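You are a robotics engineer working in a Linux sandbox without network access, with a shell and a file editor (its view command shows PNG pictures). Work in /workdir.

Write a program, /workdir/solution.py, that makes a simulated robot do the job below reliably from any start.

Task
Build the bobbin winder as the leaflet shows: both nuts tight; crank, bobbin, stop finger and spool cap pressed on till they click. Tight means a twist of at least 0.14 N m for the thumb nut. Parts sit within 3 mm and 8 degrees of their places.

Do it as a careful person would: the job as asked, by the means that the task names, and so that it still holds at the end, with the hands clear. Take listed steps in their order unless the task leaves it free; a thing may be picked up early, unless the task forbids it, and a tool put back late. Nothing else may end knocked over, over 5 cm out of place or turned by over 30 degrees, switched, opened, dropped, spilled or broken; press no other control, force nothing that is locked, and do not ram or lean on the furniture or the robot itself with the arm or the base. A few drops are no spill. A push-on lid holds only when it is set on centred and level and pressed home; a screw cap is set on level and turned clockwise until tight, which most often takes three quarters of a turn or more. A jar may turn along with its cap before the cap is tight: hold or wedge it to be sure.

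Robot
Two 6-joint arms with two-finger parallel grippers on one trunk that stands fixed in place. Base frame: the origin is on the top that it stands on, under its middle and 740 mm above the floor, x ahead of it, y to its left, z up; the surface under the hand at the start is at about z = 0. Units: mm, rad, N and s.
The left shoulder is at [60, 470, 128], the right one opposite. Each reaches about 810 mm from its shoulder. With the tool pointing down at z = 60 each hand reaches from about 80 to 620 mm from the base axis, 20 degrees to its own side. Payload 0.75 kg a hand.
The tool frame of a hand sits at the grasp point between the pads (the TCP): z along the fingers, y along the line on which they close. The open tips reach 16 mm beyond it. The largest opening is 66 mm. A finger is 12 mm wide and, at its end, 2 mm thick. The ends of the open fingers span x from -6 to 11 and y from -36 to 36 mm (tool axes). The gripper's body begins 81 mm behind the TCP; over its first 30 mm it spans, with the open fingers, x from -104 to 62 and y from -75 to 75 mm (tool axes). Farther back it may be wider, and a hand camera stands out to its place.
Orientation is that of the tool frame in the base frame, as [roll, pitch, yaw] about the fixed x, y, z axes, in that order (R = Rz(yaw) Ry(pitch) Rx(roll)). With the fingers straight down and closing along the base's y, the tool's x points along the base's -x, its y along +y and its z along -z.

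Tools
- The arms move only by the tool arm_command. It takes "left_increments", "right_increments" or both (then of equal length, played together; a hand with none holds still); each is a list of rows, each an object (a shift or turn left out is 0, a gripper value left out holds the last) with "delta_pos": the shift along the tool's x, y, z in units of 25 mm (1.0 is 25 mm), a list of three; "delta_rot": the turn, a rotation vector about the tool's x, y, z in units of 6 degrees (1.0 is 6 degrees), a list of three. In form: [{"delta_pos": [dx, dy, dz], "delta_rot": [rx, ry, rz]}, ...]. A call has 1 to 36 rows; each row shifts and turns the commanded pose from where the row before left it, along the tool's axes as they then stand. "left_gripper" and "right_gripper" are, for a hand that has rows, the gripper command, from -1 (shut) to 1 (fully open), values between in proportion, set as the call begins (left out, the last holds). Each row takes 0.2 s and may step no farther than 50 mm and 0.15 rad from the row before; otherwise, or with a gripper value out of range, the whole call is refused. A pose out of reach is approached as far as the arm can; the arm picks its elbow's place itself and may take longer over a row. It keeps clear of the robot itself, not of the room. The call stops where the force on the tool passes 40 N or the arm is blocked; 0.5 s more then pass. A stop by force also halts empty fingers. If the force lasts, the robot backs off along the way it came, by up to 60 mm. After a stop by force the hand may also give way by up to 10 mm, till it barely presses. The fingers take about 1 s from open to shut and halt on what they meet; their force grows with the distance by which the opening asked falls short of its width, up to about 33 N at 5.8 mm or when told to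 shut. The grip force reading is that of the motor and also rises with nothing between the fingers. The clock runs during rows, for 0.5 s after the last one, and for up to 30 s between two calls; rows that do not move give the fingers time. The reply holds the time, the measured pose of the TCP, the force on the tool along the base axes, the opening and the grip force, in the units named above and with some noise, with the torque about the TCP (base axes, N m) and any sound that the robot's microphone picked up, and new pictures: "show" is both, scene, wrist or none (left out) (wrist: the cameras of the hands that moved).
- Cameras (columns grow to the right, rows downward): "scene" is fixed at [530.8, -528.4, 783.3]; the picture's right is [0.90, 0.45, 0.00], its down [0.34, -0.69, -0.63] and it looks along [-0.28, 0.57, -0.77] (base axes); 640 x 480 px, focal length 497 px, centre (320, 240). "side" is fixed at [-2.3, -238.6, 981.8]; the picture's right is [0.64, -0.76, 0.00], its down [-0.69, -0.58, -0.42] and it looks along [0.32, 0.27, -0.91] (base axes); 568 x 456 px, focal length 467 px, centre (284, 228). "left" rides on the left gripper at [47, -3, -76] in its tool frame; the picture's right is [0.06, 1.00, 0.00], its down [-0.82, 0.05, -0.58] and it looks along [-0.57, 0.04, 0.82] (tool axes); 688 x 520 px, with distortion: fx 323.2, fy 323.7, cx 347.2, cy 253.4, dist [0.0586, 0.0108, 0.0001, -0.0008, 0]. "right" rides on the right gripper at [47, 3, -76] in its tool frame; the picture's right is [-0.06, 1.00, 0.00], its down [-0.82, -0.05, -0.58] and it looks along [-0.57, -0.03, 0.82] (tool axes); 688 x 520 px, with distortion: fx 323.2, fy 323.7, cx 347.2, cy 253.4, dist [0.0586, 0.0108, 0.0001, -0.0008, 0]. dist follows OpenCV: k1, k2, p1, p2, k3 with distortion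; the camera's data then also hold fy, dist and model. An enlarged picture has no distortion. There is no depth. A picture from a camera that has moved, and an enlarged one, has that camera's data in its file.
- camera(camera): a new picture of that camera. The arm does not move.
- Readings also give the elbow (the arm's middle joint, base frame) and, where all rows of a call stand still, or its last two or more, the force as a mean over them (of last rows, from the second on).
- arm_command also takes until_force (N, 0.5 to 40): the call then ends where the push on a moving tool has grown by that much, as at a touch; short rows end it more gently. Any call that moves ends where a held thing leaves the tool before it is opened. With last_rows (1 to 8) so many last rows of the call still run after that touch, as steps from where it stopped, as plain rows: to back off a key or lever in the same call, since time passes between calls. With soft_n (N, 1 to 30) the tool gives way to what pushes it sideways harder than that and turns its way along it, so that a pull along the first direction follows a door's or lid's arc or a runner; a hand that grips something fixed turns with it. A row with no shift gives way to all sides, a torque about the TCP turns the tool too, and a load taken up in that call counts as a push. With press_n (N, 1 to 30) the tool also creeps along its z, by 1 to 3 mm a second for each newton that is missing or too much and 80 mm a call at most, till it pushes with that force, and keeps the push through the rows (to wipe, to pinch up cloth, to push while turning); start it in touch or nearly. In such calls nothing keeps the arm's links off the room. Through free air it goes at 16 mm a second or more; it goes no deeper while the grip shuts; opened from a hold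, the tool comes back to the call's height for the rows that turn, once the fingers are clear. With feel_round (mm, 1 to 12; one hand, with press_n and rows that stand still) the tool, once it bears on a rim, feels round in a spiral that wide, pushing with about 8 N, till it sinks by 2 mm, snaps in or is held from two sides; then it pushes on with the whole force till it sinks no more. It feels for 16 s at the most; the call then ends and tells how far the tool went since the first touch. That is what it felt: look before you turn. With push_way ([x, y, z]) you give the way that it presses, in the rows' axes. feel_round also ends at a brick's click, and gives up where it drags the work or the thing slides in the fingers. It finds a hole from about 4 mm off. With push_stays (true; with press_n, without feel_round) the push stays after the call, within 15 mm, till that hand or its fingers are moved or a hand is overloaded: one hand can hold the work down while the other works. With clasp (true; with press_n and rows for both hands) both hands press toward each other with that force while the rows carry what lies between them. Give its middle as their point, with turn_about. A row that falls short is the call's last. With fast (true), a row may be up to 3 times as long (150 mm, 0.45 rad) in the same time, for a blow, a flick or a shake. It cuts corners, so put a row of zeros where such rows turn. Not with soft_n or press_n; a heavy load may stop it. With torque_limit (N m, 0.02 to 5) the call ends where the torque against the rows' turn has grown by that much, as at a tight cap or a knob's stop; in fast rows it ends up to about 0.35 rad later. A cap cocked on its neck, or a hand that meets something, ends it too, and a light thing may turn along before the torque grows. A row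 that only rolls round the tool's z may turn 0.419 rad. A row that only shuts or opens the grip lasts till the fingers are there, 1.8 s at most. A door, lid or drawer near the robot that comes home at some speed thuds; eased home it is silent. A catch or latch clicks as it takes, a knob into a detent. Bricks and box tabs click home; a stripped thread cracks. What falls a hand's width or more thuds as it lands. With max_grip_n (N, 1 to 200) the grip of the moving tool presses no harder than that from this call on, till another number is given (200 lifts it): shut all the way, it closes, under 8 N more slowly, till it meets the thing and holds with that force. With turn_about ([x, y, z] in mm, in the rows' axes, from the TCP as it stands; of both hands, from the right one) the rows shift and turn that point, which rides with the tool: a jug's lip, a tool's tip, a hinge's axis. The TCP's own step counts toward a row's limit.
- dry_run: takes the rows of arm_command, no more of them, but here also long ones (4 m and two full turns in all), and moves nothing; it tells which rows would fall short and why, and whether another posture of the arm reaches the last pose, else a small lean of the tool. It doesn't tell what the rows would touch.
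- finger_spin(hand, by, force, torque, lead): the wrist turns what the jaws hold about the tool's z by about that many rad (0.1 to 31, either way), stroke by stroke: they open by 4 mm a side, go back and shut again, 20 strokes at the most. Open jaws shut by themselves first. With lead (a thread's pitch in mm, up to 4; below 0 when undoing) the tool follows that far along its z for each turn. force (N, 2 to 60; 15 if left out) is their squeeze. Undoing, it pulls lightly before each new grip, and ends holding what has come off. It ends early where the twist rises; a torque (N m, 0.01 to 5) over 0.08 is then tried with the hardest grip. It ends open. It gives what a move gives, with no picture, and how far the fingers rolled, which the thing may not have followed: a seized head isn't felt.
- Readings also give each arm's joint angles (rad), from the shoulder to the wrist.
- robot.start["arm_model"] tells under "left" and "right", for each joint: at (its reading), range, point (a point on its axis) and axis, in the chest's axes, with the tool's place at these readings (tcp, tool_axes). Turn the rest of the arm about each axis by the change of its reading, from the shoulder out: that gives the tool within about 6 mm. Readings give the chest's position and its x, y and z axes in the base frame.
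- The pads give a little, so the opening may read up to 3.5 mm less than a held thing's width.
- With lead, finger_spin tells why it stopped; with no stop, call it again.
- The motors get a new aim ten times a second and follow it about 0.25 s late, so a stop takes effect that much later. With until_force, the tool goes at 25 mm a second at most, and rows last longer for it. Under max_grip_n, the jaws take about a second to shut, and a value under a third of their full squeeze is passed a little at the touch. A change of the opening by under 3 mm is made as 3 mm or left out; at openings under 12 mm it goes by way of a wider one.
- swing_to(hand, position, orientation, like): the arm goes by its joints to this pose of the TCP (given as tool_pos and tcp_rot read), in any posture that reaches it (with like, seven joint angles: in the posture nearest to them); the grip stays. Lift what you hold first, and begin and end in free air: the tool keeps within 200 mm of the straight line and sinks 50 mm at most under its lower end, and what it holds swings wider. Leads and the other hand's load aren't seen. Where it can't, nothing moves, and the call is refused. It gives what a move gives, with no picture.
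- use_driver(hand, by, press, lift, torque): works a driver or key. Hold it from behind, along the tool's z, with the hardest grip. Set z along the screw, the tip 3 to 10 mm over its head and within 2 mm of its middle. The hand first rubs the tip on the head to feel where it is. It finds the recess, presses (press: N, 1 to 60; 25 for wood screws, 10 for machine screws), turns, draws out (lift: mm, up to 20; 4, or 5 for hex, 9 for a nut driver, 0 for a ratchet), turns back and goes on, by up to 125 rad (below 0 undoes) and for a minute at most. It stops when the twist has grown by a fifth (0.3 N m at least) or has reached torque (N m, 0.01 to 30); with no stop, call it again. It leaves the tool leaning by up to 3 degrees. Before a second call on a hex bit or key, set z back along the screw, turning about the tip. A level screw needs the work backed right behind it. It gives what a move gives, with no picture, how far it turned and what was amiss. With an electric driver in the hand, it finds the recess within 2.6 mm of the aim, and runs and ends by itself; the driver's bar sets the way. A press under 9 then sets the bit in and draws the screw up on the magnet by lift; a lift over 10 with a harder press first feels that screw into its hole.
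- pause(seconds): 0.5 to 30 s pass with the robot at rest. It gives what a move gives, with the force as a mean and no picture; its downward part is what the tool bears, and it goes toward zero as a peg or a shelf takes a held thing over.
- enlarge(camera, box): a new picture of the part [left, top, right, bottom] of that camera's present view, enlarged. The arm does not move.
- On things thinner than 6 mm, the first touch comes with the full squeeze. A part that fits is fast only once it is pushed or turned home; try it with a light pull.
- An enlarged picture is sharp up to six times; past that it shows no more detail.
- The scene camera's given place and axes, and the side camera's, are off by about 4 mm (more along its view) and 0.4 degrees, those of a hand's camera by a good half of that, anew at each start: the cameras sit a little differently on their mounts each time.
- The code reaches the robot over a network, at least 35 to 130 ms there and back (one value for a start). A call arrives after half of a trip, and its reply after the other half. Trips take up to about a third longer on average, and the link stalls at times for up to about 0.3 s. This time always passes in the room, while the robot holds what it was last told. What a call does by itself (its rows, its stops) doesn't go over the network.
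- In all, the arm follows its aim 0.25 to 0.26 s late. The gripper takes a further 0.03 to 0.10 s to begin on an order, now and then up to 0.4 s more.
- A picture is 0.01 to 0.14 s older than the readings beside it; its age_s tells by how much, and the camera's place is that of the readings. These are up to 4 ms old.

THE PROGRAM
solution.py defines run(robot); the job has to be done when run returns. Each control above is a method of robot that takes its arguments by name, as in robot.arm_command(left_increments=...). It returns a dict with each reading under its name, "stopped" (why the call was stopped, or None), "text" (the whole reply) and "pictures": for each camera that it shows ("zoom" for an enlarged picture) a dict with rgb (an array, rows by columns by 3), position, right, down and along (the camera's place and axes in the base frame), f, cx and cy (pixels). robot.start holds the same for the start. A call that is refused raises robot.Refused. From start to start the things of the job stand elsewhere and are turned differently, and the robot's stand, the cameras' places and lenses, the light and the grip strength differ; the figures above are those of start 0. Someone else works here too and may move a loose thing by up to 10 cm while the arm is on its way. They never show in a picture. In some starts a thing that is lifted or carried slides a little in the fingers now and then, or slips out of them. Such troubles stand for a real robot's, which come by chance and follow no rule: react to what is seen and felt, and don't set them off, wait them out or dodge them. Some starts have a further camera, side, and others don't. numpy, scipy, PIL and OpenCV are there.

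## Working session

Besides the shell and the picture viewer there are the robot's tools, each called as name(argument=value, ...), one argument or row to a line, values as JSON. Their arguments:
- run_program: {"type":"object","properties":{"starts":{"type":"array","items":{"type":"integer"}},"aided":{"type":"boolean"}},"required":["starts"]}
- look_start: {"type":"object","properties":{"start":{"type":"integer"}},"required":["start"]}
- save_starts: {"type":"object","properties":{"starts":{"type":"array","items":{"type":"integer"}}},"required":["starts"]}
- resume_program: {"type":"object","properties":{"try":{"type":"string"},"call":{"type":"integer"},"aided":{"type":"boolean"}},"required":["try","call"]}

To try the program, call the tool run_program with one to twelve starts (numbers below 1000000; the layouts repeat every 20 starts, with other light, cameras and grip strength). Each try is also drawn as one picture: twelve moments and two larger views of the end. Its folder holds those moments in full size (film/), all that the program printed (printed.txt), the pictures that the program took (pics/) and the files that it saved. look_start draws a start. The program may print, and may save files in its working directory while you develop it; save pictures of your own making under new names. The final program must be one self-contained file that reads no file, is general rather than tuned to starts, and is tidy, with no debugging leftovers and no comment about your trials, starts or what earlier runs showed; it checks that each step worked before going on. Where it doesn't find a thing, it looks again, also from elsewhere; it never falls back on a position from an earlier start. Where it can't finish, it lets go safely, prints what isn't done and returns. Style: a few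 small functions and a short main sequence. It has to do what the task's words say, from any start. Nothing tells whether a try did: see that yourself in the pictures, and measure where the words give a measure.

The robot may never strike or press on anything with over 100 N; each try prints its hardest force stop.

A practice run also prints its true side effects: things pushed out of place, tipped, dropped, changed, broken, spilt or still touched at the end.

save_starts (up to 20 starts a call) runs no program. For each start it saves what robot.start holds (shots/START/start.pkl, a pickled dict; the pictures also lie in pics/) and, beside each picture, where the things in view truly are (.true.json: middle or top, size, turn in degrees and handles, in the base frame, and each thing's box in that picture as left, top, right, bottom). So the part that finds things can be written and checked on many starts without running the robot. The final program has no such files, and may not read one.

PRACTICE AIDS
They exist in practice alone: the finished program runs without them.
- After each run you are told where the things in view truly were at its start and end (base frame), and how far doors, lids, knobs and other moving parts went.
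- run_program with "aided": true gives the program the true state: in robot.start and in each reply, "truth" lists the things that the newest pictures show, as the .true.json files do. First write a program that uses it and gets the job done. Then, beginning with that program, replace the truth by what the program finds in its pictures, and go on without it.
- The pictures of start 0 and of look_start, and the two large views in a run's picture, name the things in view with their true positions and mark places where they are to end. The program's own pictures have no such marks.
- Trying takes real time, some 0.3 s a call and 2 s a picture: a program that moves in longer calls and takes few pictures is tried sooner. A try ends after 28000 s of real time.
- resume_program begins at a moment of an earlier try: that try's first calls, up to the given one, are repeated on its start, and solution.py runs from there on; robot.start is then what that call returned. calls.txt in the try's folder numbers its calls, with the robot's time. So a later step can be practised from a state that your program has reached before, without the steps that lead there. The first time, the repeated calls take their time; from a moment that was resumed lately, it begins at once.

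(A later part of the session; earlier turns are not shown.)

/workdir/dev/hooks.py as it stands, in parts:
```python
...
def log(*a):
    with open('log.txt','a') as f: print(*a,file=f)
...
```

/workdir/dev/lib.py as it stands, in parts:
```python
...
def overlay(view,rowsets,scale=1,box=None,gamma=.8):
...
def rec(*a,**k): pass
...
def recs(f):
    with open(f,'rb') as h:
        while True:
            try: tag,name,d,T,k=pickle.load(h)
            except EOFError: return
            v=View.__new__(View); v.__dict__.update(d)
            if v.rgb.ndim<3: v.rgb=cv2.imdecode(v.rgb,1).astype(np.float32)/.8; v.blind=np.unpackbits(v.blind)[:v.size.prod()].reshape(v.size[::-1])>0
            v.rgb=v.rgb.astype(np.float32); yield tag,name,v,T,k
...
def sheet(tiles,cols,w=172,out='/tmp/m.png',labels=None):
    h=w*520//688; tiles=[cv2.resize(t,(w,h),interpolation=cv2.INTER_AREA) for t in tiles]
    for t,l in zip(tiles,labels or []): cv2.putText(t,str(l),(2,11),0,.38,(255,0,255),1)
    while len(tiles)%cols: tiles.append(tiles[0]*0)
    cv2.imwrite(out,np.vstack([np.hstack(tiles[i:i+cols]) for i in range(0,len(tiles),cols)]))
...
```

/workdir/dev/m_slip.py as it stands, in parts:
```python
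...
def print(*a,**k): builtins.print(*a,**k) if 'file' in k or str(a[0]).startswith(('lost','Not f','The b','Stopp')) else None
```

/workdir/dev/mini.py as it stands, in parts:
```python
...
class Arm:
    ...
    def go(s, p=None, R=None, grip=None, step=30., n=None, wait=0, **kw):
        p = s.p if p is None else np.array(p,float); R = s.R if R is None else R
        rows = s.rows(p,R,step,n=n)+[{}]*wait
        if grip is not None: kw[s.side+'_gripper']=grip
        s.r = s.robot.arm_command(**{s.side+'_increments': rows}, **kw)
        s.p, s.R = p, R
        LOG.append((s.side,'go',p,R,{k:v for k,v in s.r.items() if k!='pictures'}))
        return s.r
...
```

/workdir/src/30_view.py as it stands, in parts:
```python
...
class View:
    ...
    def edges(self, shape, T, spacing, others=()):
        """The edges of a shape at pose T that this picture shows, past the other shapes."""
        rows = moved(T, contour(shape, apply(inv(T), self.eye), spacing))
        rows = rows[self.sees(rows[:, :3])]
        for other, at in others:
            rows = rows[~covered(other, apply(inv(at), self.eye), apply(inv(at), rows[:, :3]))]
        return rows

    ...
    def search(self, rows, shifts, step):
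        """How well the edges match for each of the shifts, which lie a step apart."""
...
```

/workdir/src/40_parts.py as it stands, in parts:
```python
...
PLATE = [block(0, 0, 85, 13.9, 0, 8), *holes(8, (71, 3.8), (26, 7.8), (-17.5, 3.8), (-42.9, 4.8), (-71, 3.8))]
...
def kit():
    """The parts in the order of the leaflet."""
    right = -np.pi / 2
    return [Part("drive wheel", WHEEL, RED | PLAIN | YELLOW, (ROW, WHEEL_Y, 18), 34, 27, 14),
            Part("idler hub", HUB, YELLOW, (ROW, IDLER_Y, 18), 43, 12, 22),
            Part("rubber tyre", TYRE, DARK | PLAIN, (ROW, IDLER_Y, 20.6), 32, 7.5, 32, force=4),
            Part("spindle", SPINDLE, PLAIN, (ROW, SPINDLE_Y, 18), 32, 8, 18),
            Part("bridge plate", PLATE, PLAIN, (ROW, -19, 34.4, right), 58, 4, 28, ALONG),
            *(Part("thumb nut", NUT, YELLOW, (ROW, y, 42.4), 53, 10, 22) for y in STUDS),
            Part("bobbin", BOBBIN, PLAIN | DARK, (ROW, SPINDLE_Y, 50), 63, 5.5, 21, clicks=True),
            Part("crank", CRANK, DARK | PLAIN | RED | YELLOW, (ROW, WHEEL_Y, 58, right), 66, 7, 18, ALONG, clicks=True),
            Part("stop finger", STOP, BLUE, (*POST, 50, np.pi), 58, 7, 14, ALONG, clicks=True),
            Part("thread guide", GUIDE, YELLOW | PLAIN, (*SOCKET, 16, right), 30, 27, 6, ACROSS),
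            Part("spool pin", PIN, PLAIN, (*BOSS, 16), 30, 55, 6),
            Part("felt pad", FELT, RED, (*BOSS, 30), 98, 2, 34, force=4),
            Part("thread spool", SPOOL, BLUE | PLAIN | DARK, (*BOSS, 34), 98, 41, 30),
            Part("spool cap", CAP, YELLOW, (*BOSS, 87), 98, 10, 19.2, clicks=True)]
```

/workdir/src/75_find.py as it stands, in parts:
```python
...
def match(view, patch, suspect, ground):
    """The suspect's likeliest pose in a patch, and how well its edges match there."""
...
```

View /workdir/runs/068_start209/film.png

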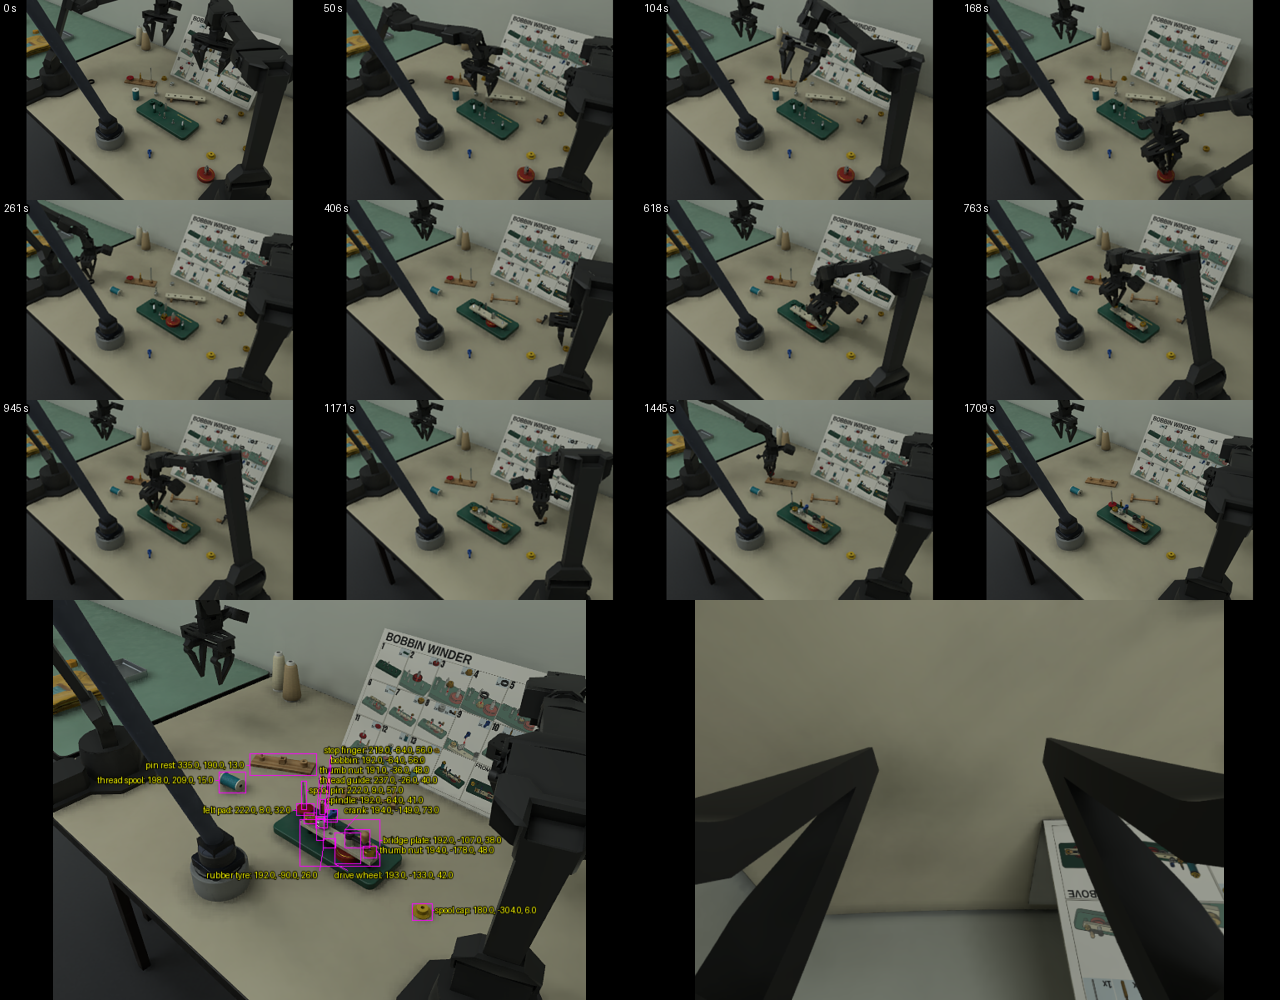

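```bash
cd /workdir; ls runs/068_start209 runs/068_start209/film | tr '\n' ' ' | cut -c1-2500; echo; ls runs/068_start209/pics | tail -70 | tr '\n' ' '; cat dev/lib.py; cat dev/mont.py
```

```text
runs/068_start209: 0099_seen.jpg 0112_held.jpg 0113_base.jpg 0132_base.jpg 0133_insp.jpg 0140_seen.jpg 0152_held.jpg 0153_base.jpg 0169_base.jpg 0170_insp.jpg 0176_seen.jpg 0186_held.jpg 0187_base.jpg 0187_mate.jpg 0201_base.jpg 0202_insp.jpg 0207_seen.jpg 0220_held.jpg 0221_base.jpg 0233_base.jpg 0234_insp.jpg 0241_seen.jpg 0251_held.jpg 0252_base.jpg 0274_base.jpg 0275_insp.jpg 0281_seen.jpg 0292_held.jpg 0293_base.jpg 0317_base.jpg 0318_insp.jpg 0336_base.jpg 0337_insp.jpg 0356_base.jpg 0357_insp.jpg 0371_base.jpg 0372_insp.jpg 0394_base.jpg 0395_insp.jpg 0412_base.jpg 0413_insp.jpg 0429_base.jpg 0430_insp.jpg 0444_base.jpg 0445_insp.jpg 0467_base.jpg 0468_insp.jpg 0473_seen.jpg 0485_held.jpg 0486_base.jpg 0512_base.jpg 0513_insp.jpg 0529_base.jpg 0530_insp.jpg 0545_base.jpg 0546_insp.jpg 0562_base.jpg 0563_insp.jpg 0578_base.jpg 0579_insp.jpg 0596_base.jpg 0597_insp.jpg 0613_base.jpg 0614_insp.jpg 0631_base.jpg 0632_insp.jpg 0654_base.jpg 0655_insp.jpg 0676_base.jpg 0677_insp.jpg 0684_seen.jpg 0695_held.jpg 0696_base.jpg 0696_mate.jpg 0708_base.jpg 0709_insp.jpg 0734_base.jpg 0735_insp.jpg 0742_seen.jpg 0755_held.jpg 0770_seen.jpg 0781_held.jpg 0782_base.jpg 0782_mate.jpg 0802_base.jpg 0803_insp.jpg 0821_base.jpg 0822_insp.jpg 0827_seen.jpg 0837_held.jpg 0838_base.jpg 0851_base.jpg 0852_insp.jpg 0866_base.jpg 0867_insp.jpg 0874_seen.jpg 0884_held.jpg 0885_base.jpg 0897_base.jpg 0898_insp.jpg 0903_seen.jpg 0915_held.jpg 0916_base.jpg 0941_base.jpg 0942_insp.jpg 0947_seen.jpg 0960_held.jpg 0961_base.jpg 0961_mate.jpg 0977_base.jpg 0978_insp.jpg 0984_seen.jpg calls.txt cp_0.pkl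 cp_1.pkl cp_10.pkl cp_11.pkl cp_12.pkl cp_2.pkl cp_3.pkl cp_4.pkl cp_5.pkl cp_6.pkl cp_7.pkl cp_8.pkl cp_9.pkl cp_found.pkl film film.png log.txt pics printed.txt rec.pkl solution.py trace.txt  runs/068_start209/film: 00_0s.png 01_50s.png 02_104s.png 03_168s.png 04_261s.png 05_406s.png 06_618s.png 07_763s.png 08_945s.png 09_1171s.png 10_1445s.png 11_1709s.png 

829_right.json 829_right.png 830_zoom.json 830_zoom.png 840_right.json 840_right.png 841_zoom.json 841_zoom.png 842_zoom.json 842_zoom.png 861_right.json 861_right.png 862_zoom.json 862_zoom.png 863_zoom.json 863_zoom.png 881_right.json 881_right.png 882_zoom.json 882_zoom.png 883_zoom.json 883_zoom.png 887_right.json 887_right.png 888_zoom.json 888_zoom.png 897_right.json 897_right.png 898_zoom.json 898_zoom.png 899_zoom.json 899_zoom.png 911_right.json 911_right.png 912_zoom.json 912_zoom.png 913_zoom.json 913_zoom.png 927_right.json 927_right.png 928_zoom.json 928_zoom.png 929_zoom.json 929_zoom.png 935_left.json 935_left.png 936_zoom.json 936_zoom.png 945_left.json 945_left.png 946_zoom.json 946_zoom.png 947_zoom.json 947_zoom.png 958_left.json 958_left.png 959_zoom.json 959_zoom.png 960_zoom.json 960_zoom.png 964_left.json 964_left.png 965_zoom.json 965_zoom.png 977_left.json 977_left.png 978_zoom.json 978_zoom.png 979_zoom.json 979_zoom.png import glob as _g, sys, pickle, os, time
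for _f in sorted(_g.glob('/workdir/src/*.py')): exec(compile(open(_f).read(),_f,'exec'))
np.set_printoptions(precision=2, suppress=True, linewidth=200)
DEG=np.array([1,1,1,57.3,57.3,57.3])
def overlay(view,rowsets,scale=1,box=None,gamma=.8):
    im=(255*np.clip(view.rgb/190,0,1)**gamma).astype(np.uint8)[...,::-1].copy()
    im[view.blind,0]=np.minimum(im[view.blind,0].astype(int)+50,255)
    o=np.zeros(2)
    if box is not None: im=im[max(box[1],0):box[3],max(box[0],0):box[2]]; o=np.maximum(box[:2],0)
    im=cv2.resize(im,None,fx=scale,fy=scale,interpolation=cv2.INTER_CUBIC)
    for rows,col in zip(rowsets,[(255,0,255),(0,255,255),(255,255,0),(0,0,255)]*9):
        for p in view.pixels(rows[:,:3]): cv2.circle(im,tuple((((p-o+.5)*scale-.5)*16).astype(int)),11,col,-1,cv2.LINE_AA,4)
    return im

def log(*a): print(*a)
def rec(*a,**k): pass
def save(*a,**k): pass
JL=[]; SIGHTS=[]
def recs(f):
    with open(f,'rb') as h:
        while True:
            try: tag,name,d,T,k=pickle.load(h)
            except EOFError: return
            v=View.__new__(View); v.__dict__.update(d)
            if v.rgb.ndim<3: v.rgb=cv2.imdecode(v.rgb,1).astype(np.float32)/.8; v.blind=np.unpackbits(v.blind)[:v.size.prod()].reshape(v.size[::-1])>0
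            v.rgb=v.rgb.astype(np.float32); yield tag,name,v,T,k
TRUTH=pickle.load(open('/workdir/dev/truth20.pkl','rb'))
def load_cp(path):
    class U(pickle.Unpickler):
        def find_class(s,m,n): return globals()[n] if m=='devmod' else super().find_class(m,n)
    b=U(open(path,'rb')).load()[0]
    for p,new in zip(b.parts,kit()): p.__dict__.update({k:v for k,v in new.__dict__.items() if k not in('T','fitted','moves','rest')})
    for r,sh in zip(b.rests,(PLATE_REST,PIN_REST)): r.shape=sh
    for a in b.arms: a.spin=np.sign(a.axes[5]@a.tool[:3,2]); a.adrift=False
    return b
def sheet(tiles,cols,w=172,out='/tmp/m.png',labels=None):
    h=w*520//688; tiles=[cv2.resize(t,(w,h),interpolation=cv2.INTER_AREA) for t in tiles]
    for t,l in zip(tiles,labels or []): cv2.putText(t,str(l),(2,11),0,.38,(255,0,255),1)
    while len(tiles)%cols: tiles.append(tiles[0]*0)
    cv2.imwrite(out,np.vstack([np.hstack(tiles[i:i+cols]) for i in range(0,len(tiles),cols)]))
VERBOSE=0
import cv2, numpy as np, sys, os
def mont(fs,out,cols=2,scale=1.,gain=True,label=True):
    ims=[]
    for f in fs:
        im=cv2.imread(f) if isinstance(f,str) else f
        im=im.astype(np.float32)
        if gain: im*=220/np.percentile(im,98)
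        im=np.clip(im,0,255).astype(np.uint8)
        im=cv2.resize(im,(int(688*scale),int(520*scale)),interpolation=cv2.INTER_AREA if scale<1 else cv2.INTER_CUBIC)
        if label and isinstance(f,str): cv2.putText(im,os.path.basename(f)[:-4],(4,16),0,0.5,(255,0,255),1)
        ims.append(im)
    while len(ims)%cols: ims.append(ims[0]*0)
    cv2.imwrite(out,np.vstack([np.hstack(ims[i:i+cols]) for i in range(0,len(ims),cols)]))
if __name__=='__main__':
    mont(sys.argv[3:],'/tmp/m.png',int(sys.argv[1]),float(sys.argv[2]))
```

```bash
cd /workdir; awk '$1>=133 && $1<=204' runs/068_start209/trace.txt | grep left | sed "s/arm_command //; s/'left_increments'/n/; s/, 'max_grip_n'[^}]*//" | python3 -c "
import sys,re
for l in sys.stdin:
    m=re.findall(r'\[[^\]]*\]',l)
    if len(m)>=4 and re.search(r'n: (\d\d|[7-9])',l): print(l.split('}')[0],m[-4],m[-2])
"; sed -n '133,204p' runs/068_start209/calls.txt | awk 'NR%6==0' | tr '\n' ';'; grep -i "thud\|hear\|sound" runs/068_start209/log.txt | cut -c1-220 | head; sed -n 1,45p src/60_calib.py
```

```text
138 {n: 14 [436.6, 131.8, 47.6] [-8.4, 8.2, -1.2]
150 {n: 14 [206.4, -86.5, 88.0] [-4.3, 16.6, -2.5]
162 {n: 7 [209.4, -76.0, 33.2] [-1.1, -1.5, 9.3]
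166 {n: 7 [211.9, -81.5, 70.4] [0.0, -2.8, -4.5]
174 {n: 20 [189.8, 366.3, 49.0] [4.7, -6.2, -2.5]
184 {n: 20 [202.4, -91.0, 84.6] [-4.3, 17.5, -1.8]
138 213.3 s arm_command;144 219.9 s arm_command;150 230.3 s arm_command;156 235.9 s arm_command;162 246.0 s arm_command;168 252.2 s arm_command;174 260.5 s arm_command;180 267.3 s arm_command;186 277.8 s enlarge;192 285.8 s arm_command;198 292.9 s arm_command;204 299.7 s arm_command;   call 728 arm_command | clock: 1106.9 / left joints allow a turn about the tool's z of: [2.967, -2.967] / heard: snap
   call 815 arm_command | clock: 1242.3 / right joints allow a turn about the tool's z of: [3.142, -2.793] / heard: snap
   call 860 arm_command | clock: 1307.9 / right joints allow a turn about the tool's z of: [1.745, -4.189] / heard: snap

# ------------------------------------------------------------------ learning the arms' errors

# Of the six joints' readings, and of the place and tilt of the arm's foot.
LIKELY_ERRORS = np.array([0.025, 0.012, 0.015, 0.06, 0.035, 0.04, 5, 3, 0.7, 0.003, 0.003])


def tints(view):
    """The picture's colours as shares of the table's colour."""
    rgb = cv2.GaussianBlur(view.rgb, (0, 0), 0.8)
    some = rgb[::4, ::4][~view.blind[::4, ::4]]
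    light = some.sum(1)
    return rgb / np.median(some[light > 0.75 * np.percentile(light, 70)], axis=0)


def spot_base(view):
    """A first pose of the base from its green patch, or None."""
    r, g, b = np.moveaxis(tints(view), -1, 0)
    green = ((g > 1.2 * r + 0.01) & (g > 0.92 * b) & (g < 0.8) & ~view.blind).astype(np.uint8)
    patches = [view.on_level(c[:, 0], 14)[:, :2].astype(np.float32)
               for c in cv2.findContours(green, cv2.RETR_EXTERNAL, cv2.CHAIN_APPROX_NONE)[0]]
    patches = [p for p in patches if 60 < p[:, 0].mean() < 460 and abs(p[:, 1].mean()) < 300]
    patch = max(patches, key=cv2.contourArea, default=None)
    if patch is None or cv2.contourArea(patch) < 4000:
        return None
    centre, size, angle = cv2.minAreaRect(patch)
    return upright(*centre, 0, (np.radians(angle) + np.pi / 2 * (size[0] < size[1])) % np.pi - np.pi / 2)


def bare_base(view, T):
    return view.edges(BASE, T, 1)


def fit_base(view, guesses, scales, edges=bare_base):
    """The best fit of the base to a view whose camera may be far off."""
    fits = []
    for T in guesses:
        T = fit_edges([view], lambda v, T: v.edges(BASE[:1], T, 2), T, leeway(10, 4), scales, view.eye).T
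        fits.append(fit_edges([view], edges, T, leeway(5, 2), (2, 1.5, 1, 0.5, 0.3), view.eye))
    return max(fits, key=lambda fit: fit.share)


def reconcile(arms, sights, base):
    """Sets the arms' errors so that all sights agree on one base, and gives its pose."""
    def placed(p):
```

```bash
cd /workdir; export OMP_NUM_THREADS=1; grep -n -B2 -A12 "^UNKNOWN" src/*.py | cut -d- -f3- | cut -c1-150; cat > /tmp/a1.py <<'E'
exec(open('dev/lib.py').read())
R=list(recs('runs/068_start217/rec.pkl'))
i=[k for k,r in enumerate(R) if r[0]=='seen' and r[1]=='bridge plate']
print(i,[(r[0],r[1]) for r in R[i[0]:i[1]+3]])
tiles=[]
for r in R[i[0]+1:i[1]+3]:
    v=r[2]
    tiles.append(overlay(v,[v.edges(PLATE,r[3],.8)] if r[0] in('seen','held','insp') else [])); 
sheet(tiles,3,420)
pickle.dump(R[i[0]+1:i[1]+3],open('/tmp/r217.pkl','wb'))
E
python3 -W ignore /tmp/a1.py; cat src/30_view.py | sed -n 60,154p
```

```text
src/60_calib.py:81:UNKNOWN = [(FIXTURES + [block(250, 0, 400, 700, 0, 95)], np.eye(4))]


def park(arm, things=UNKNOWN):
    arm.sync()
    travel(arm, hand_at((300, 380 * arm.sign, 170), 0), things)


def first_sight(arm, edges=bare_base, least=0.68):
    """Looks for the base from high above till its whole shape fits."""
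    spots = [(250, 0), (150, 0), (350, 0), (250, 120 * arm.sign)] * 3
    target, yaw = spots.pop(0), 0.0
    for _ in range(10):
[45, 48] [('seen', 'bridge plate'), ('survey', 'left'), ('patch', 'left'), ('seen', 'bridge plate'), ('held', 'bridge plate'), ('insp', 'bridge plate')]
        pixels = self.pixels(rows[:, :3])
        along = unit(self.pixels(rows[:, :3] + 0.1 * rows[:, 3:]) - pixels)
        return pixels, along[:, ::-1] * (1, -1)

    def steps(self, pixels, normals, reach, blur):
        """Colour steps along each normal: their distances in pixels and their weights."""
        offsets = np.arange(-reach - 3 * blur, reach + 3 * blur, 0.5 * blur)
        lines = pixels[:, None] + offsets[:, None] * normals[:, None]
        aside = blur * normals[:, None, ::-1] * (1, -1)
        colours = sum(self.sample(self.rgb, lines + k * aside) for k in (-1, 0, 1)) / 3
        slope = 2 * norm(gaussian_filter1d(colours, 1.6, axis=1, order=1), axis=2)
        a, b, c = slope[:, :-2], slope[:, 1:-1], slope[:, 2:]
        peak = (b > a) & (b >= c) & (b > 2)
        exact = offsets[1:-1] + peak * 0.25 * blur * (a - c) / np.minimum(a - 2 * b + c, -1e-6)
        return exact, peak * b * b / (b * b + 36) * np.sqrt(b / (slope.max(1)[:, None] + 1e-6))

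    def grain(self, shrink):
        """The way that edges run in the shrunk picture, as cosine and sine of the doubled angle."""
        if shrink not in self.grains:
            rgb = cv2.resize(self.rgb, None, fx=1 / shrink, fy=1 / shrink, interpolation=cv2.INTER_AREA)
            rgb = cv2.GaussianBlur(rgb, (0, 0), 0.7)
            gx, gy = cv2.Sobel(rgb, -1, 1, 0) / 8, cv2.Sobel(rgb, -1, 0, 1) / 8
            xx, xy, yy = (gx * gx).sum(2), (gx * gy).sum(2), (gy * gy).sum(2)
            self.grains[shrink] = np.dstack([xx - yy, 2 * xy]) / (xx + yy + 16)[..., None]
        return self.grains[shrink]

    def search(self, rows, shifts, step):
        """How well the edges match for each of the shifts, which lie a step apart."""
        pixels, normals = self.across(rows)
        slope = np.stack([self.pixels(rows[:, :3] + e) - pixels for e in np.eye(3)])
        shrink = max(int(step * norm(slope[:2], axis=2).mean() / 1.5), 1)
        found = self.sample(self.grain(shrink), (pixels + np.tensordot(shifts, slope, 1) + 0.5) / shrink - 0.5)
        ways = np.c_[normals[:, 0] ** 2 - normals[:, 1] ** 2, 2 * normals[:, 0] * normals[:, 1]]
        return (found * ways).sum(2).mean(1)


Fit = namedtuple("Fit", "T share count spread")
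EVIDENCE = 60  # the most independent edge points that one picture counts for


def leeway(shift, turn=0.0):
    """The steps that a fit may take, in mm and degrees along and about the axes."""
    return np.diag(np.r_[np.broadcast_to(shift, 3), np.radians(np.broadcast_to(turn, 3))])


def fit_edges(views, edges, T, free, scales=(2, 1, 0.5, 0.25), pivot=None):
    """Moves pose T till edges(view, T) lie on colour steps. The columns of free are the likely
    steps about the pivot, and scales the search widths in mm. Gives the pose, the share and
    count of edge points that found a step, and the covariance of the step."""
    pivot = T[:3, 3] if pivot is None else pivot
    start, total, found = T, np.zeros(free.shape[1]), np.zeros(0)
    weight = np.eye(len(total))
    for scale in scales:
        terms = []
        for view in views:
            rows = edges(view, T)
            if len(rows) < 4:
                continue
            pixels, normals = view.across(rows)
            pull = np.stack([((view.pixels(rows[:, :3] + 0.01 * e) - pixels) * normals).sum(1)
                             for e in np.eye(3)], 1) / 0.01
            slope = np.c_[pull, np.cross(rows[:, :3] - pivot, pull)] @ free
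            width = max(scale * np.median(norm(pull, axis=1)), 0.7)
            offsets, strength = view.steps(pixels, normals, 3 * width, max(1, width / 4))
            terms.append((slope / width, offsets / width, strength, min(1, EVIDENCE / len(rows))))
        if not terms:
            break
        step = np.zeros(len(total))
        for _ in range(8):
            weight, drive, found = np.eye(len(total)), -total, []
            for slope, offsets, strength, worth in terms:
                match = strength * np.exp(-0.5 * (offsets - (slope @ step)[:, None]) ** 2)
                match /= match.sum(1, keepdims=True) + 0.1
                found.append(match.sum(1))
                weight = weight + worth * slope.T @ (slope * found[-1][:, None])
                drive = drive + worth * slope.T @ (match * offsets).sum(1)
            step = np.linalg.solve(weight, drive)
        total, found = total + step, np.concatenate(found)
        T = nudged(start, free @ total, pivot)
    share = found.mean() if len(found) else 0.0
    return Fit(T, share, found.sum(), free @ np.linalg.solve(weight, free.T))


def best_match(views, edges, guesses, reach, step=0.8, axes=np.eye(3)[:2]):
    """The guess and its shift along two axes with which the edges match best, and that match."""
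    span = np.arange(-reach, reach + step / 2, step)
    shifts = np.stack(np.meshgrid(span, span), -1).reshape(-1, 2) @ axes
    best = guesses[0], 0.0
    for T in guesses:
        seen = [(view, edges(view, T)) for view in views]
        scores = sum(len(rows) * view.search(rows[::len(rows) // 250 + 1], shifts, step)
                     for view, rows in seen if len(rows)) / (sum(len(rows) for _, rows in seen) + 8)
        if np.max(scores) > best[1]:
            best = pose(shifts[scores.argmax()]) @ T, scores.max()
    return best
```

View /tmp/m.png

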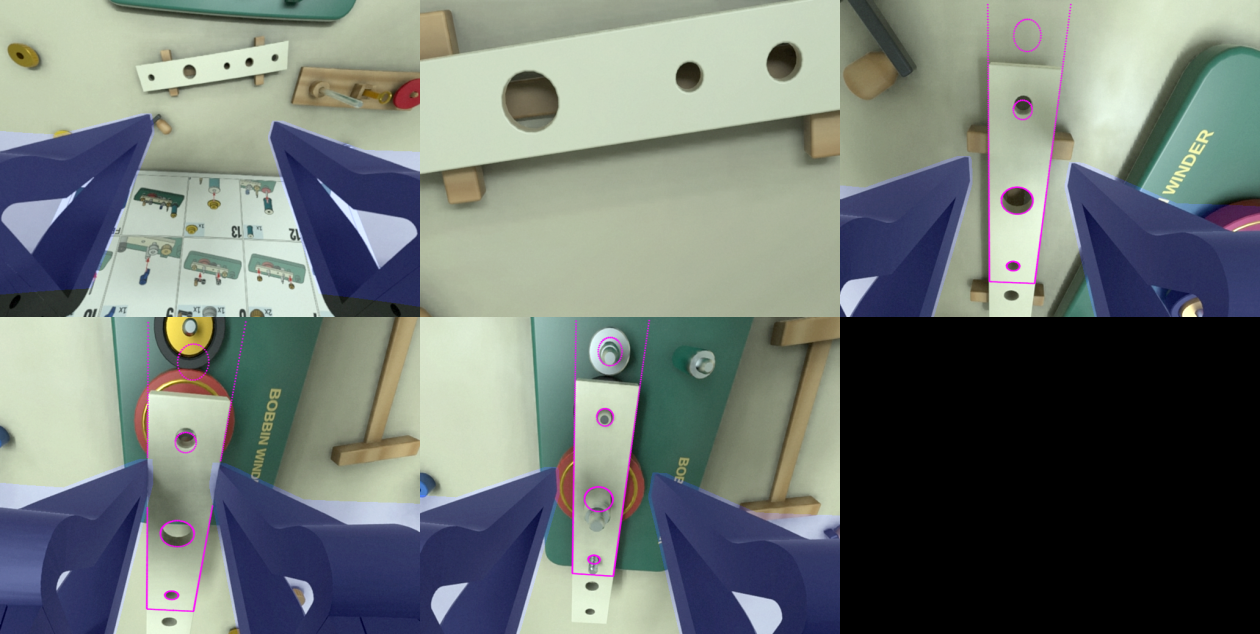

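```bash
cd /workdir; export OMP_NUM_THREADS=1; for f in $(grep -l "found bridge plate" runs/*/log.txt); do d=$(dirname $f); echo $d $(ls $d/rec.pkl 2>/dev/null | wc -l) $(ls $d/cp_3.pkl 2>/dev/null | wc -l) "$(grep 'found bridge plate' $f | cut -c22- | tr '\n' '|')"; done; python3 - <<'E'
import glob,re,collections
import numpy as np
S=collections.defaultdict(list)
for f in sorted(glob.glob('runs/0[56]*/log.txt')):
    name=None
    for l in open(f):
        if l.startswith('PLAN'):
            name=re.match(r'PLAN (.*?) (left|right)',l).group(1)
        m=re.search(r'^  (seen|inspect).*score ([\d.]+) share ([\d.]+)',l)
        if m and name=='bridge plate': S[m.group(1)].append((round(float(m.group(2))+float(m.group(3)),2),f.split('/')[1],l.split()[1]))
for k,v in S.items():
    v.sort(); print(k,len(v),v[:14], np.median([x[0] for x in v]))
E
```

```text
runs/037_start11 0 1 0.92 [418.81 377.86  -0.7 ] tilt 0|
runs/039_start80 0 1 0.52 [307.97 -34.57  -0.86] tilt 1|
runs/039_start83 0 1 0.75 [346.11 -45.2   -0.13] tilt 0|
runs/039_start84 0 1 0.47 [192.98  -5.07  17.52] tilt 0|0.47 [188.8   -3.72  17.25] tilt 1|0.47 [189.62  -5.66  18.08] tilt 1|0.48 [189.51  -5.09  18.25] tilt 1|0.47 [189.4   -4.76  17.08] tilt 1|0.47 [189.51  -5.21  17.64] tilt 1|0.45 [189.54  -5.51  18.1 ] tilt 1|0.46 [189.66  -5.56  17.56] tilt 1|0.48 [189.48  -5.04  17.32] tilt 1|0.47 [189.45  -4.72  17.99] tilt 1|0.46 [189.37  -5.77  17.77] tilt 1|
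runs/039_start87 0 1 0.65 [363.67  25.25   0.26] tilt 0|
runs/041_start80 0 1 0.74 [260.32 -11.04  18.39] tilt 18|
runs/041_start82 0 1 0.68 [ 314.69 -164.96    8.1 ] tilt 14|
runs/041_start83 0 1 0.46 [342.47 -44.86   7.33] tilt 36|
runs/041_start84 0 1 0.44 [246.98  16.54   8.15] tilt 36|
runs/041_start85 0 1 0.77 [350.53 -46.78  -0.18] tilt 0|
runs/041_start87 0 1 0.58 [364.51  28.05   0.37] tilt 0|
runs/051_start105 0 1 0.51 [452.02 -47.31   6.54] tilt 2|
runs/057_start114 1 1 0.53 [146.56  14.32  35.8 ] tilt 19|
runs/057_start120 0 1 0.49 [488.84 -80.56   4.47] tilt 45|0.78 [301.45 -37.53   1.52] tilt 1|
runs/064_start200 0 1 0.49 [229.29  16.37  19.74] tilt 13|0.53 [248.66 -37.17  26.36] tilt 27|0.44 [248.87 -38.04  26.51] tilt 27|
runs/064_start202 0 1 0.74 [ 305.53 -158.      7.44] tilt 37|0.72 [ 309.58 -154.51   -0.58] tilt 1|
runs/064_start203 0 1 0.83 [350.31 -53.12  -0.5 ] tilt 4|
runs/064_start204 0 1 0.93 [196.34  -7.31  41.15] tilt 17|
runs/064_start205 0 1 0.76 [351.07 -44.83  -0.64] tilt 0|
runs/064_start206 0 1 0.59 [236.46 -35.33   6.71] tilt 4|0.68 [237.81 -36.24  -0.01] tilt 2|0.59 [237.92 -36.27   0.1 ] tilt 2|0.50 [237.77 -36.48  -0.79] tilt 2|0.61 [237.57 -93.03   8.2 ] tilt 2|0.54 [237.36 -65.18   3.08] tilt 1|0.52 [239.46 -39.66  23.95] tilt 20|0.46 [235.03  -9.84   5.55] tilt 9|0.44 [236.35  18.9    0.36] tilt 4|0.48 [237.84 -30.03  20.32] tilt 20|
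runs/065_start171 0 1 0.93 [320.86  68.64  11.6 ] tilt 2|
runs/068_start217 1 1 0.84 [332.79  16.09  11.67] tilt 3|
seen 120 [(0.61, '064_start200', '394'), (0.69, '064_start206', '1502'), (0.85, '064_start206', '1351'), (0.88, '064_start200', '574'), (0.88, '064_start206', '1475'), (0.89, '064_start206', '1197'), (0.98, '064_start200', '747'), (1.01, '057_start114', '316'), (1.03, '057_start114', '347'), (1.05, '064_start206', '1211'), (1.16, '064_start206', '1373'), (1.19, '064_start206', '1390'), (1.24, '064_start202', '392'), (1.3, '068_start217', '272')] 1.81
inspect 97 [(0.32, '064_start203', '621'), (0.44, '064_start206', '1082'), (0.51, '064_start200', '365'), (0.6, '064_start204', '338'), (0.61, '064_start202', '356'), (0.8, '057_start114', '300'), (1.35, '068_start217', '305'), (1.57, '064_start205', '1544'), (1.62, '064_start201', '287'), (1.63, '058_start121', '346'), (1.63, '068_start208', '268'), (1.64, '063_start156', '275'), (1.65, '057_start110', '260'), (1.65, '057_start116', '327')] 1.72
```

```bash
cd /workdir; awk '/PLAN crank/{p=1} p' runs/068_start217/log.txt | cut -c1-170; echo; awk '/PLAN idler/{p=1} /PLAN bridge/{p=0} p' runs/068_start211/log.txt | grep -v "^  base" | cut -c1-150; cat dev/m_drop.py dev/m_slip.py
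```

```text
PLAN crank right 760 [360. -60.   9.] yaw 222 312 lean 90
  seen 767 [-1.93 -0.25  0.61 -1.69 -1.05  0.68] score 0.63 share 0.67
  grasp [-1.78  0.07  0.13 -0.07  0.12  0.14] width 12.9
  held 780 [-0.18  0.25  0.12  1.34  1.64 -0.6 ] tilt 86.2 share 0.66 0.66 pinch [ 3.43  0.07 12.3 ]
  set down [-0.67 -0.36  0.49 -0.09 -0.29 -0.03] [-5.3 -9.   5. ]
PLAN crank right 789 [100.  -60.   -0.5] yaw 308 0 lean 43
  seen 794 [ 1.43  0.03  0.93  1.32 -0.88  0.58] score 0.57 share 0.61
  grasp [-0.17  1.22  1.93  0.37 -0.2   0.29] width 12.9
  held 805 [-10.83  -4.38 -21.91 -10.5  -37.52  10.68] tilt 37.6 share 0.29 0.37 pinch [ 2.03 -1.87 11.53]
   call 806 arm_command | clock: 1201.3 / right joints allow a turn about the tool's z of: [2.269, -3.665] / stops so far: 1, the hardest at 52 N / stopped in row 6 (righ
TROUBLE 806 stopped in row 6 (right hand): the force on the tool passed its limit at 52 N (the readings are from after the stop); the commanded pose is now the measured o
FAILED 808 there is no place to put the crank down
FAILED 810 there is no place to put the crank down
END 1208.8

PLAN idler hub left 139 seated yaw 330 270 lean -0
  seen 146 [-1.16 -0.92 -0.33 -0.81 -1.06  0.  ] score 0.85 share 0.75
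  grasp [-0.23 -0.49 -0.3   0.17  0.06 -0.4 ] width 20.4
   call 156 arm_command | clock: 260.0 / left joints allow a turn about the tool's z of: [2.793, -3.142] / stopped in row 6 (left hand): the held thin
TROUBLE 156 stopped in row 6 (left hand): the held thing left the tool; the commanded pose is now the measured one (array([289.89, 374.78,  24.77]), 0
  found idler hub 0.82 [288.91 374.62  -1.54] tilt 0
   dry 165 every row is in reach
PLAN idler hub left 165 seated yaw 30 270 lean -0
  seen 170 [ 1.67  0.51 -0.52  0.85 -1.46  0.  ] score 0.80 share 0.72
  grasp [-0.17 -1.67  0.75 -0.01 -0.63 -0.08] width 20.4
   call 180 arm_command | clock: 293.0 / left joints allow a turn about the tool's z of: [3.84, -2.094] / stopped in row 6 (left hand): the held thing
TROUBLE 180 stopped in row 6 (left hand): the held thing left the tool; the commanded pose is now the measured one (array([274.6 , 300.16,  69.85]), 0
  found idler hub 0.94 [267.21 362.11   9.2 ] tilt 179
   dry 189 every row is in reach
PLAN idler hub left 189 [260.   300.    14.36] yaw 330 270 lean 137
  seen 194 [-0.29 -0.88 -5.74  0.15  0.23  0.  ] score 0.94 share 0.82
  grasp [ 1.05  0.   -0.05  0.13  0.33 -0.11] width 27.3
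  held 207 [ 1.63  0.02 -3.44 -0.02  1.08  0.  ] tilt 109.2 share 0.85 0.87 pinch [ 4.96  0.02 10.38]
  set down [ 0.36 -1.62 -0.77 -0.34  0.11  0.43] [-3.2  0.4 10.4]
   dry 218 every row is in reach
   dry 219 every row is in reach
   dry 220 every row is in reach
   dry 221 every row is in reach
PLAN idler hub left 221 [240.   280.    14.36] yaw 90 360 lean 109
  seen 226 [-7.44  4.58 -4.94  4.27 -0.24 11.79] score 0.49 share 0.62
  grasp [ 1.14 -1.17 -0.02 -0.   -0.33  0.08] width 25.2
TROUBLE 235 the fingers missed the idler hub (array([256.45, 291.15,   1.81]), 25.2)
   dry 239 every row is in reach
   dry 240 every row is in reach
PLAN idler hub left 240 [220.   240.    14.95] yaw 102 72 lean 109
  seen 245 [ 2.53  0.29 -5.08  0.51  0.21 -3.62] score 0.51 share 0.59
  grasp [ 2.16 -0.65 -0.03 -0.1  -0.34  0.13] width 25.6
TROUBLE 251 the fingers missed the idler hub (array([259.28, 291.87,   2.14]), 25.6)
  found idler hub 0.46 [258.55 300.96  12.24] tilt 109
   dry 270 every row is in reach
   dry 271 every row is in reach
   dry 272 every row is in reach
   dry 273 every row is in reach
   dry 274 every row is in reach
   dry 275 every row is in reach
   dry 276 every row is in reach
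   dry 277 every row is in reach
   dry 278 every row is in reach
PLAN idler hub left 278 [300.   360.    14.33] yaw 93 183 lean 109
  seen 283 [ 0.23 -0.29 -0.47  1.96 -0.23  0.86] score 0.46 share 0.55
  grasp [ 1.64 -1.79  1.03  0.06 -0.21 -0.23] width 20.4
  held 294 [-3.74  0.15  2.48  0.01  3.12  0.01] tilt 105.7 share 0.68 0.57 pinch [-2.69  0.14 16.14]
  set down [-2.18  0.32 -2.48  0.53  2.08 -0.01] [-6.8  2.9 11.9]
PLAN idler hub left 306 [260.  300.    4.6] yaw 183 90 lean 62
  seen 311 [ 2.78 -2.99 -0.05  0.14 -0.85  3.49] score 0.65 share 0.60
  grasp [ 0.53 -1.21 -1.2  -0.49 -0.37 -0.3 ] width 20.8
  held 322 [-1.32  0.01  1.35 -0.15 -0.95  0.29] tilt 20.1 share 0.75 0.76 pinch [ 0.27  0.06 14.18]
  set down [ 0.19  1.02 -4.75 -0.3   0.96  0.92] [-5.2  2.2 10.6]
  found idler hub 0.73 [260.7  297.67  -1.63] tilt 0
PLAN idler hub left 337 seated yaw 120 270 lean -0
  seen 342 [-0.01  0.49 -0.66  1.37  0.38  0.  ] score 0.81 share 0.81
  grasp [ 0.83 -1.17  0.35  0.09 -0.19  0.21] width 20.8
  held 352 [-0.59  0.09  0.73 -0.05 -0.16  0.  ] tilt 0.4 share 0.87 0.87 pinch [ 0.72  0.06 12.32]
   engage True 371 [-0.39 -0.4  -3.09  0.35  0.13 -0.17] F [-1.2  7.1  4. ] w 20.8
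   down lead 25.0 372 [ -0.2   -0.65 -26.01   0.25  -0.05  -0.13] F [ 1.6 -2.  10.7] w 20.8
  inspect 380 [-0.08 -0.71 -0.34 -1.79 -0.07 -0.  ] score 0.86 share 0.80
CHECKPOINT 1 380 clock 576.9 09:38:01 cpu 80
PLAN rubber tyre left 380 seated yaw 285 270 lean -0
  seen 385 [-0.72 -1.72  0.99 -0.42  0.15  0.  ] score 0.72 share 0.69
  grasp [ 1.15 -0.21  0.95 -0.4  -0.03 -0.1 ] width 31.5
  held 395 [-0.19 -0.02  0.03  0.04 -0.    0.  ] tilt 0.6 share 0.75 0.75 pinch [ 3.11 -0.02 12.16]
  mate idler hub [-0.05 -0.07  0.02] share 0.85
   engage True 402 [-0.43  2.3  -4.78  0.85  0.29 -0.15] F [-1.   5.6  3.5] w 31.5
   down lead 11.4 403 [ -0.19  -0.33 -10.    -0.17  -0.01   0.27] F [-0.3 -0.8  8.7] w 31.9
  inspect 411 [  0.44  -0.26   7.04 -16.    -3.84   0.2 ] score 0.85 share 0.82
   stance 0.9 best 0.7 left
      press z 34.1 [-3.   5.9  4.6] [ 1.04 -2.76 -0.61 -0.56 -0.18  0.72] 24.8
      press z 33.4 [ 0.5 -2.8  6. ] [ 0.77 -4.95 -2.04 -0.69 -2.07  0.51] 24.8
      press z 30.3 [-1.1  1.6  3.8] [-0.11 -1.95 -1.85  1.06 -1.82 -2.16] 24.8
      press z 30.2 [ 1.7 -5.3 12.3] [-0.13 -5.09 -4.68  0.91 -1.94 -2.1 ] 24.8
  inspect 432 [-0.27  0.46  1.81 -0.36  0.1  -0.  ] score 0.80 share 0.79
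CHECKPOINT 2 432 clock 645.9 09:39:15 cpu 85
   dry 433 every row is in reach
   dry 434 left hand would fall short: row 4 (row 4: the arm would meet the robot's body; short by 15
   dry 435 every row is in reach
   dry 436 every row is in reach
   dry 437 every row is in reach
   dry 438 every row is in reach
PLAN spindle left 438 seated yaw 330 285 lean -0
  seen 443 [ 2.55  0.73 -0.44  0.11 -0.05 -0.  ] score 0.58 share 0.77
  grasp [-0.19  0.28 -0.48  0.23 -0.36 -0.17] width 16.6
  held 454 [ -4.91   0.14   5.57  -0.72 -19.07  -0.22] tilt 18.5 share 0.60 0.74 pinch [ 0.14  0.06 16.71]
TROUBLE 454 the spindle has slid in the fingers (array([210.3 ,  39.55,  49.92]), 16.6)
  held 459 [ 4.35  0.1   5.46 -0.09 20.3  -0.01] tilt 19.9 share 0.68 0.83 pinch [ 1.71  0.15 21.74]
  set down [ 0.    0.58 -2.04  0.09  0.02 -0.23] [-5.1  6.6 10.6]
PLAN spindle left 469 seated yaw 300 285 lean -0
  seen 474 [ 1.36  0.63 -0.27 -0.08 -0.02  0.  ] score 0.58 share 0.74
  grasp [ 0.56 -0.5   0.74 -0.34 -0.26 -0.2 ] width 16.6
  held 484 [-0.27  0.07  0.29 -0.12  0.23 -0.02] tilt 0.4 share 0.86 0.86 pinch [ 3.2   0.06 12.21]
   engage True 494 [-0.29  0.07 -2.93  0.22 -0.16 -0.36] F [0.  1.4 2.7] w 16.6
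   down lead 14.0 495 [ -0.01   0.06 -14.46  -0.17  -0.04   0.23] F [ 1.5 -2.9 10.8] w 16.6
  inspect 503 [ 0.14 -0.07 -0.25  0.02  0.04 -0.  ] score 0.65 share 0.84
CHECKPOINT 3 503 clock 741.7 09:40:43 cpu 92
# dev: lets parts fall on purpose, to practise the recovery
DROPS={3:.8,4:0,10:0,11:0,12:0,13:.8,9:1.2,7:1.3}
_pick=pick
def pick(bench,part,plan):
    _pick(bench,part,plan); k=bench.parts.index(part); arm=plan.arm
    if k in DROPS and plan.seated:
        tilt=DROPS.pop(k); place=free_places(bench,part,arm)
        place=min(place[::2],key=lambda p:norm(p-part.T[:3,3])+3*max(110-Relief.far(bench,p),0))
        T=pose(gap(pose(place),part.T)[:3]*(1,1,0))@arm.hand
        if tilt:
            ways=[nudged(lifted(T,25),np.r_[0,0,0,s*tilt*T[:3,i]],apply(T,TIP)) for i in(0,1) for s in(1,-1)]
            ways=[W for W in ways if arm.posture(W) is not None and Relief(bench.things(part),4).depth(apply(W,hand_cloud(40)))<-3]
            T=ways[0] if ways else T
        travel(arm,T,bench.things(part),apply(part.held,part.points))
        arm.grip(min(arm.width+14,66)); log('DROPPED',part.name,bench.robot.n,arm.tips); raise Trouble('dropped')
def far(bench,p): return min(norm((apply(T,cloud(s,20))-p)[:,:2],axis=1).min() for s,T in bench.things()[1:])
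Relief.far=staticmethod(far)
def build(bench):
    if bench.base is None:
        for arm in bench.arms: park(arm)
        bench.base, bench.leaflet = calibrate(bench.arms)
        survey(bench); checkpoint(bench,'found')
    for k in(3,4,7,9,10,11,12,13):
        part=bench.parts[k]
        try: build_in(bench,part)
        except Failure as e:
            log('FAILED',e); attempt(withdraw,bench,part.arm or bench.arms[0]); part.arm=part.held=None
            if part.T is None: part.fitted=True
        checkpoint(bench,str(k))
# dev: lets parts fall early in the carry, to practise the recovery
_travel=travel; SLIP={}
def travel(arm,T,things,load=np.zeros((0,3)),**o):
    part=SLIP.get('part')
    if not len(load) or part is None: return _travel(arm,T,things,load,**o)
    SLIP['part']=None; keep=arm.follow; got=[]
    arm.follow=lambda path,**k: got.extend(path)
    _travel(arm,T,things,load); del arm.follow
    n=min(SLIP['rng'].integers(3,7),len(got)-2)
    if n>0: arm.follow(got[:n])
    arm.follow(got[max(n,0):n+3],**{arm.side+'_gripper':(arm.width+12)/33-1})
    log('DROPPED',part.name,bench_.robot.n,arm.tips,'in base frame',apply(inv(bench_.base),arm.tips)); raise Trouble('dropped')
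NEEDS={8:0,2:1,7:3,5:4,6:4,12:11,13:11,14:13}
def build(bench):
    global bench_; bench_=bench
    if bench.base is None:
        for arm in bench.arms: park(arm)
        bench.base, bench.leaflet = calibrate(bench.arms)
        survey(bench); checkpoint(bench,'found')
    SLIP['rng']=rng=np.random.default_rng(int(abs(bench.base[0,3])*1000)); failed=[]
    for k,part in enumerate(bench.parts):
        if part.fitted or k==6 or NEEDS.get(k) in failed:
            if not part.fitted: failed.append(k)
            continue
        SLIP['part']=part if rng.random()<.6 else None; dropped=SLIP['part'] is not None
        try: build_in(bench,part); dropped and log('RECOVERED',part.name)
        except Failure as e:
            log('FAILED',part.name,e); failed.append(k); print('lost',part.name,e)
            SLIP['part']=None
            for a in bench.arms: attempt(withdraw,bench,a)
            part.arm=part.held=None
            if part.T is None: part.T=pose((900,0,0)); part.rest=None
        checkpoint(bench,str(k))
import builtins
def print(*a,**k): builtins.print(*a,**k) if 'file' in k or str(a[0]).startswith(('lost','Not f','The b','Stopp')) else None
```

```bash
cd /workdir; export OMP_NUM_THREADS=1; python3 dev/mont.py 3 0.62 runs/068_start217/0780_held.jpg runs/068_start217/0794_seen.jpg runs/068_start217/0805_held.jpg runs/068_start211/0454_held.jpg runs/068_start211/0459_held.jpg runs/068_start217/film/11*; awk '$1>=794' runs/068_start217/trace.txt | python3 -c "
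import sys,re
for l in sys.stdin:
    m=re.findall(r'\[[^\]]*\]',l)
    if len(m)>=4: print(l.split('}')[0][:70],m[-4],m[-3],m[-2])
"
```

```text
795 arm_command {'right_increments': 4 [322.3, -65.4, 34.6] [1.274, 0.782, 0.0, 1.229, -0.726, 1.559, 2.311] [1.9, 2.4, 3.3]
796 arm_command {'right_increments': 6 [322.4, -65.5, 23.9] [1.276, 0.794, 0.0, 1.246, -0.731, 1.529, 2.335] [-1.1, -4.1, 2.0]
797 arm_command {'right_increments': 1 [322.1, -65.4, 23.7] [1.276, 0.794, 0.0, 1.246, -0.731, 1.529, 2.334] [-1.5, -4.0, -1.4]
798 arm_command {'right_increments': 5 [322.0, -65.7, 22.1] [1.276, 0.798, 0.0, 1.246, -0.731, 1.531, 2.337] [0.2, 1.0, 5.2]
799 arm_command {'right_increments': 5 [321.9, -65.7, 22.1] [1.276, 0.798, 0.0, 1.246, -0.731, 1.531, 2.332] [-1.3, -1.6, 5.9]
800 arm_command {'right_increments': 1 [321.9, -65.5, 22.0] [1.276, 0.798, 0.0, 1.246, -0.733, 1.531, 2.33] [-1.4, -1.5, -1.3]
801 arm_command {'right_increments': 1, 'max_grip_n': 200, 'right_grip [321.9, -65.5, 22.1] [1.276, 0.798, 0.0, 1.246, -0.733, 1.531, 2.33] [-1.1, -1.8, -0.6]
802 arm_command {'right_increments': 6 [321.1, -65.4, 42.1] [1.278, 0.763, 0.0, 1.237, -0.726, 1.56, 2.297] [-0.2, -1.4, -5.3]
803 arm_command {'right_increments': 18 [116.8, -99.3, 47.7] [1.103, 0.442, 0.0, 1.766, 0.635, 1.4, 0.826] [3.9, 9.1, -2.7]
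804 arm_command {'right_increments': 1, 'show': 'wrist' [116.4, -99.3, 48.1] [1.101, 0.44, 0.0, 1.77, 0.641, 1.398, 0.819] [-2.0, -3.5, -2.3]
806 arm_command {'right_increments': 10 [121.8, -94.9, 54.5] [1.035, 0.658, 0.0, 1.574, 0.778, 1.74, 0.7] [4.8, 5.8, -0.9]
807 arm_command {'right_increments': 8 [121.6, -94.6, 86.1] [1.038, 0.579, 0.0, 1.578, 0.78, 1.768, 0.724] [-0.9, -1.2, -5.6]
808 swing_to {'hand': 'right' [121.8, -94.6, 86.2] [1.038, 0.579, 0.0, 1.578, 0.78, 1.768, 0.724] [0.5, 2.2, -0.5]
809 arm_command {'right_increments': 8 [122.1, -93.8, 108.7] [1.038, 0.543, 0.0, 1.555, 0.789, 1.81, 0.766] [-1.0, -0.1, -5.5]
810 swing_to {'hand': 'right' [122.4, -93.9, 109.5] [1.038, 0.541, 0.0, 1.555, 0.787, 1.812, 0.764] [2.1, 3.9, -1.3]
```

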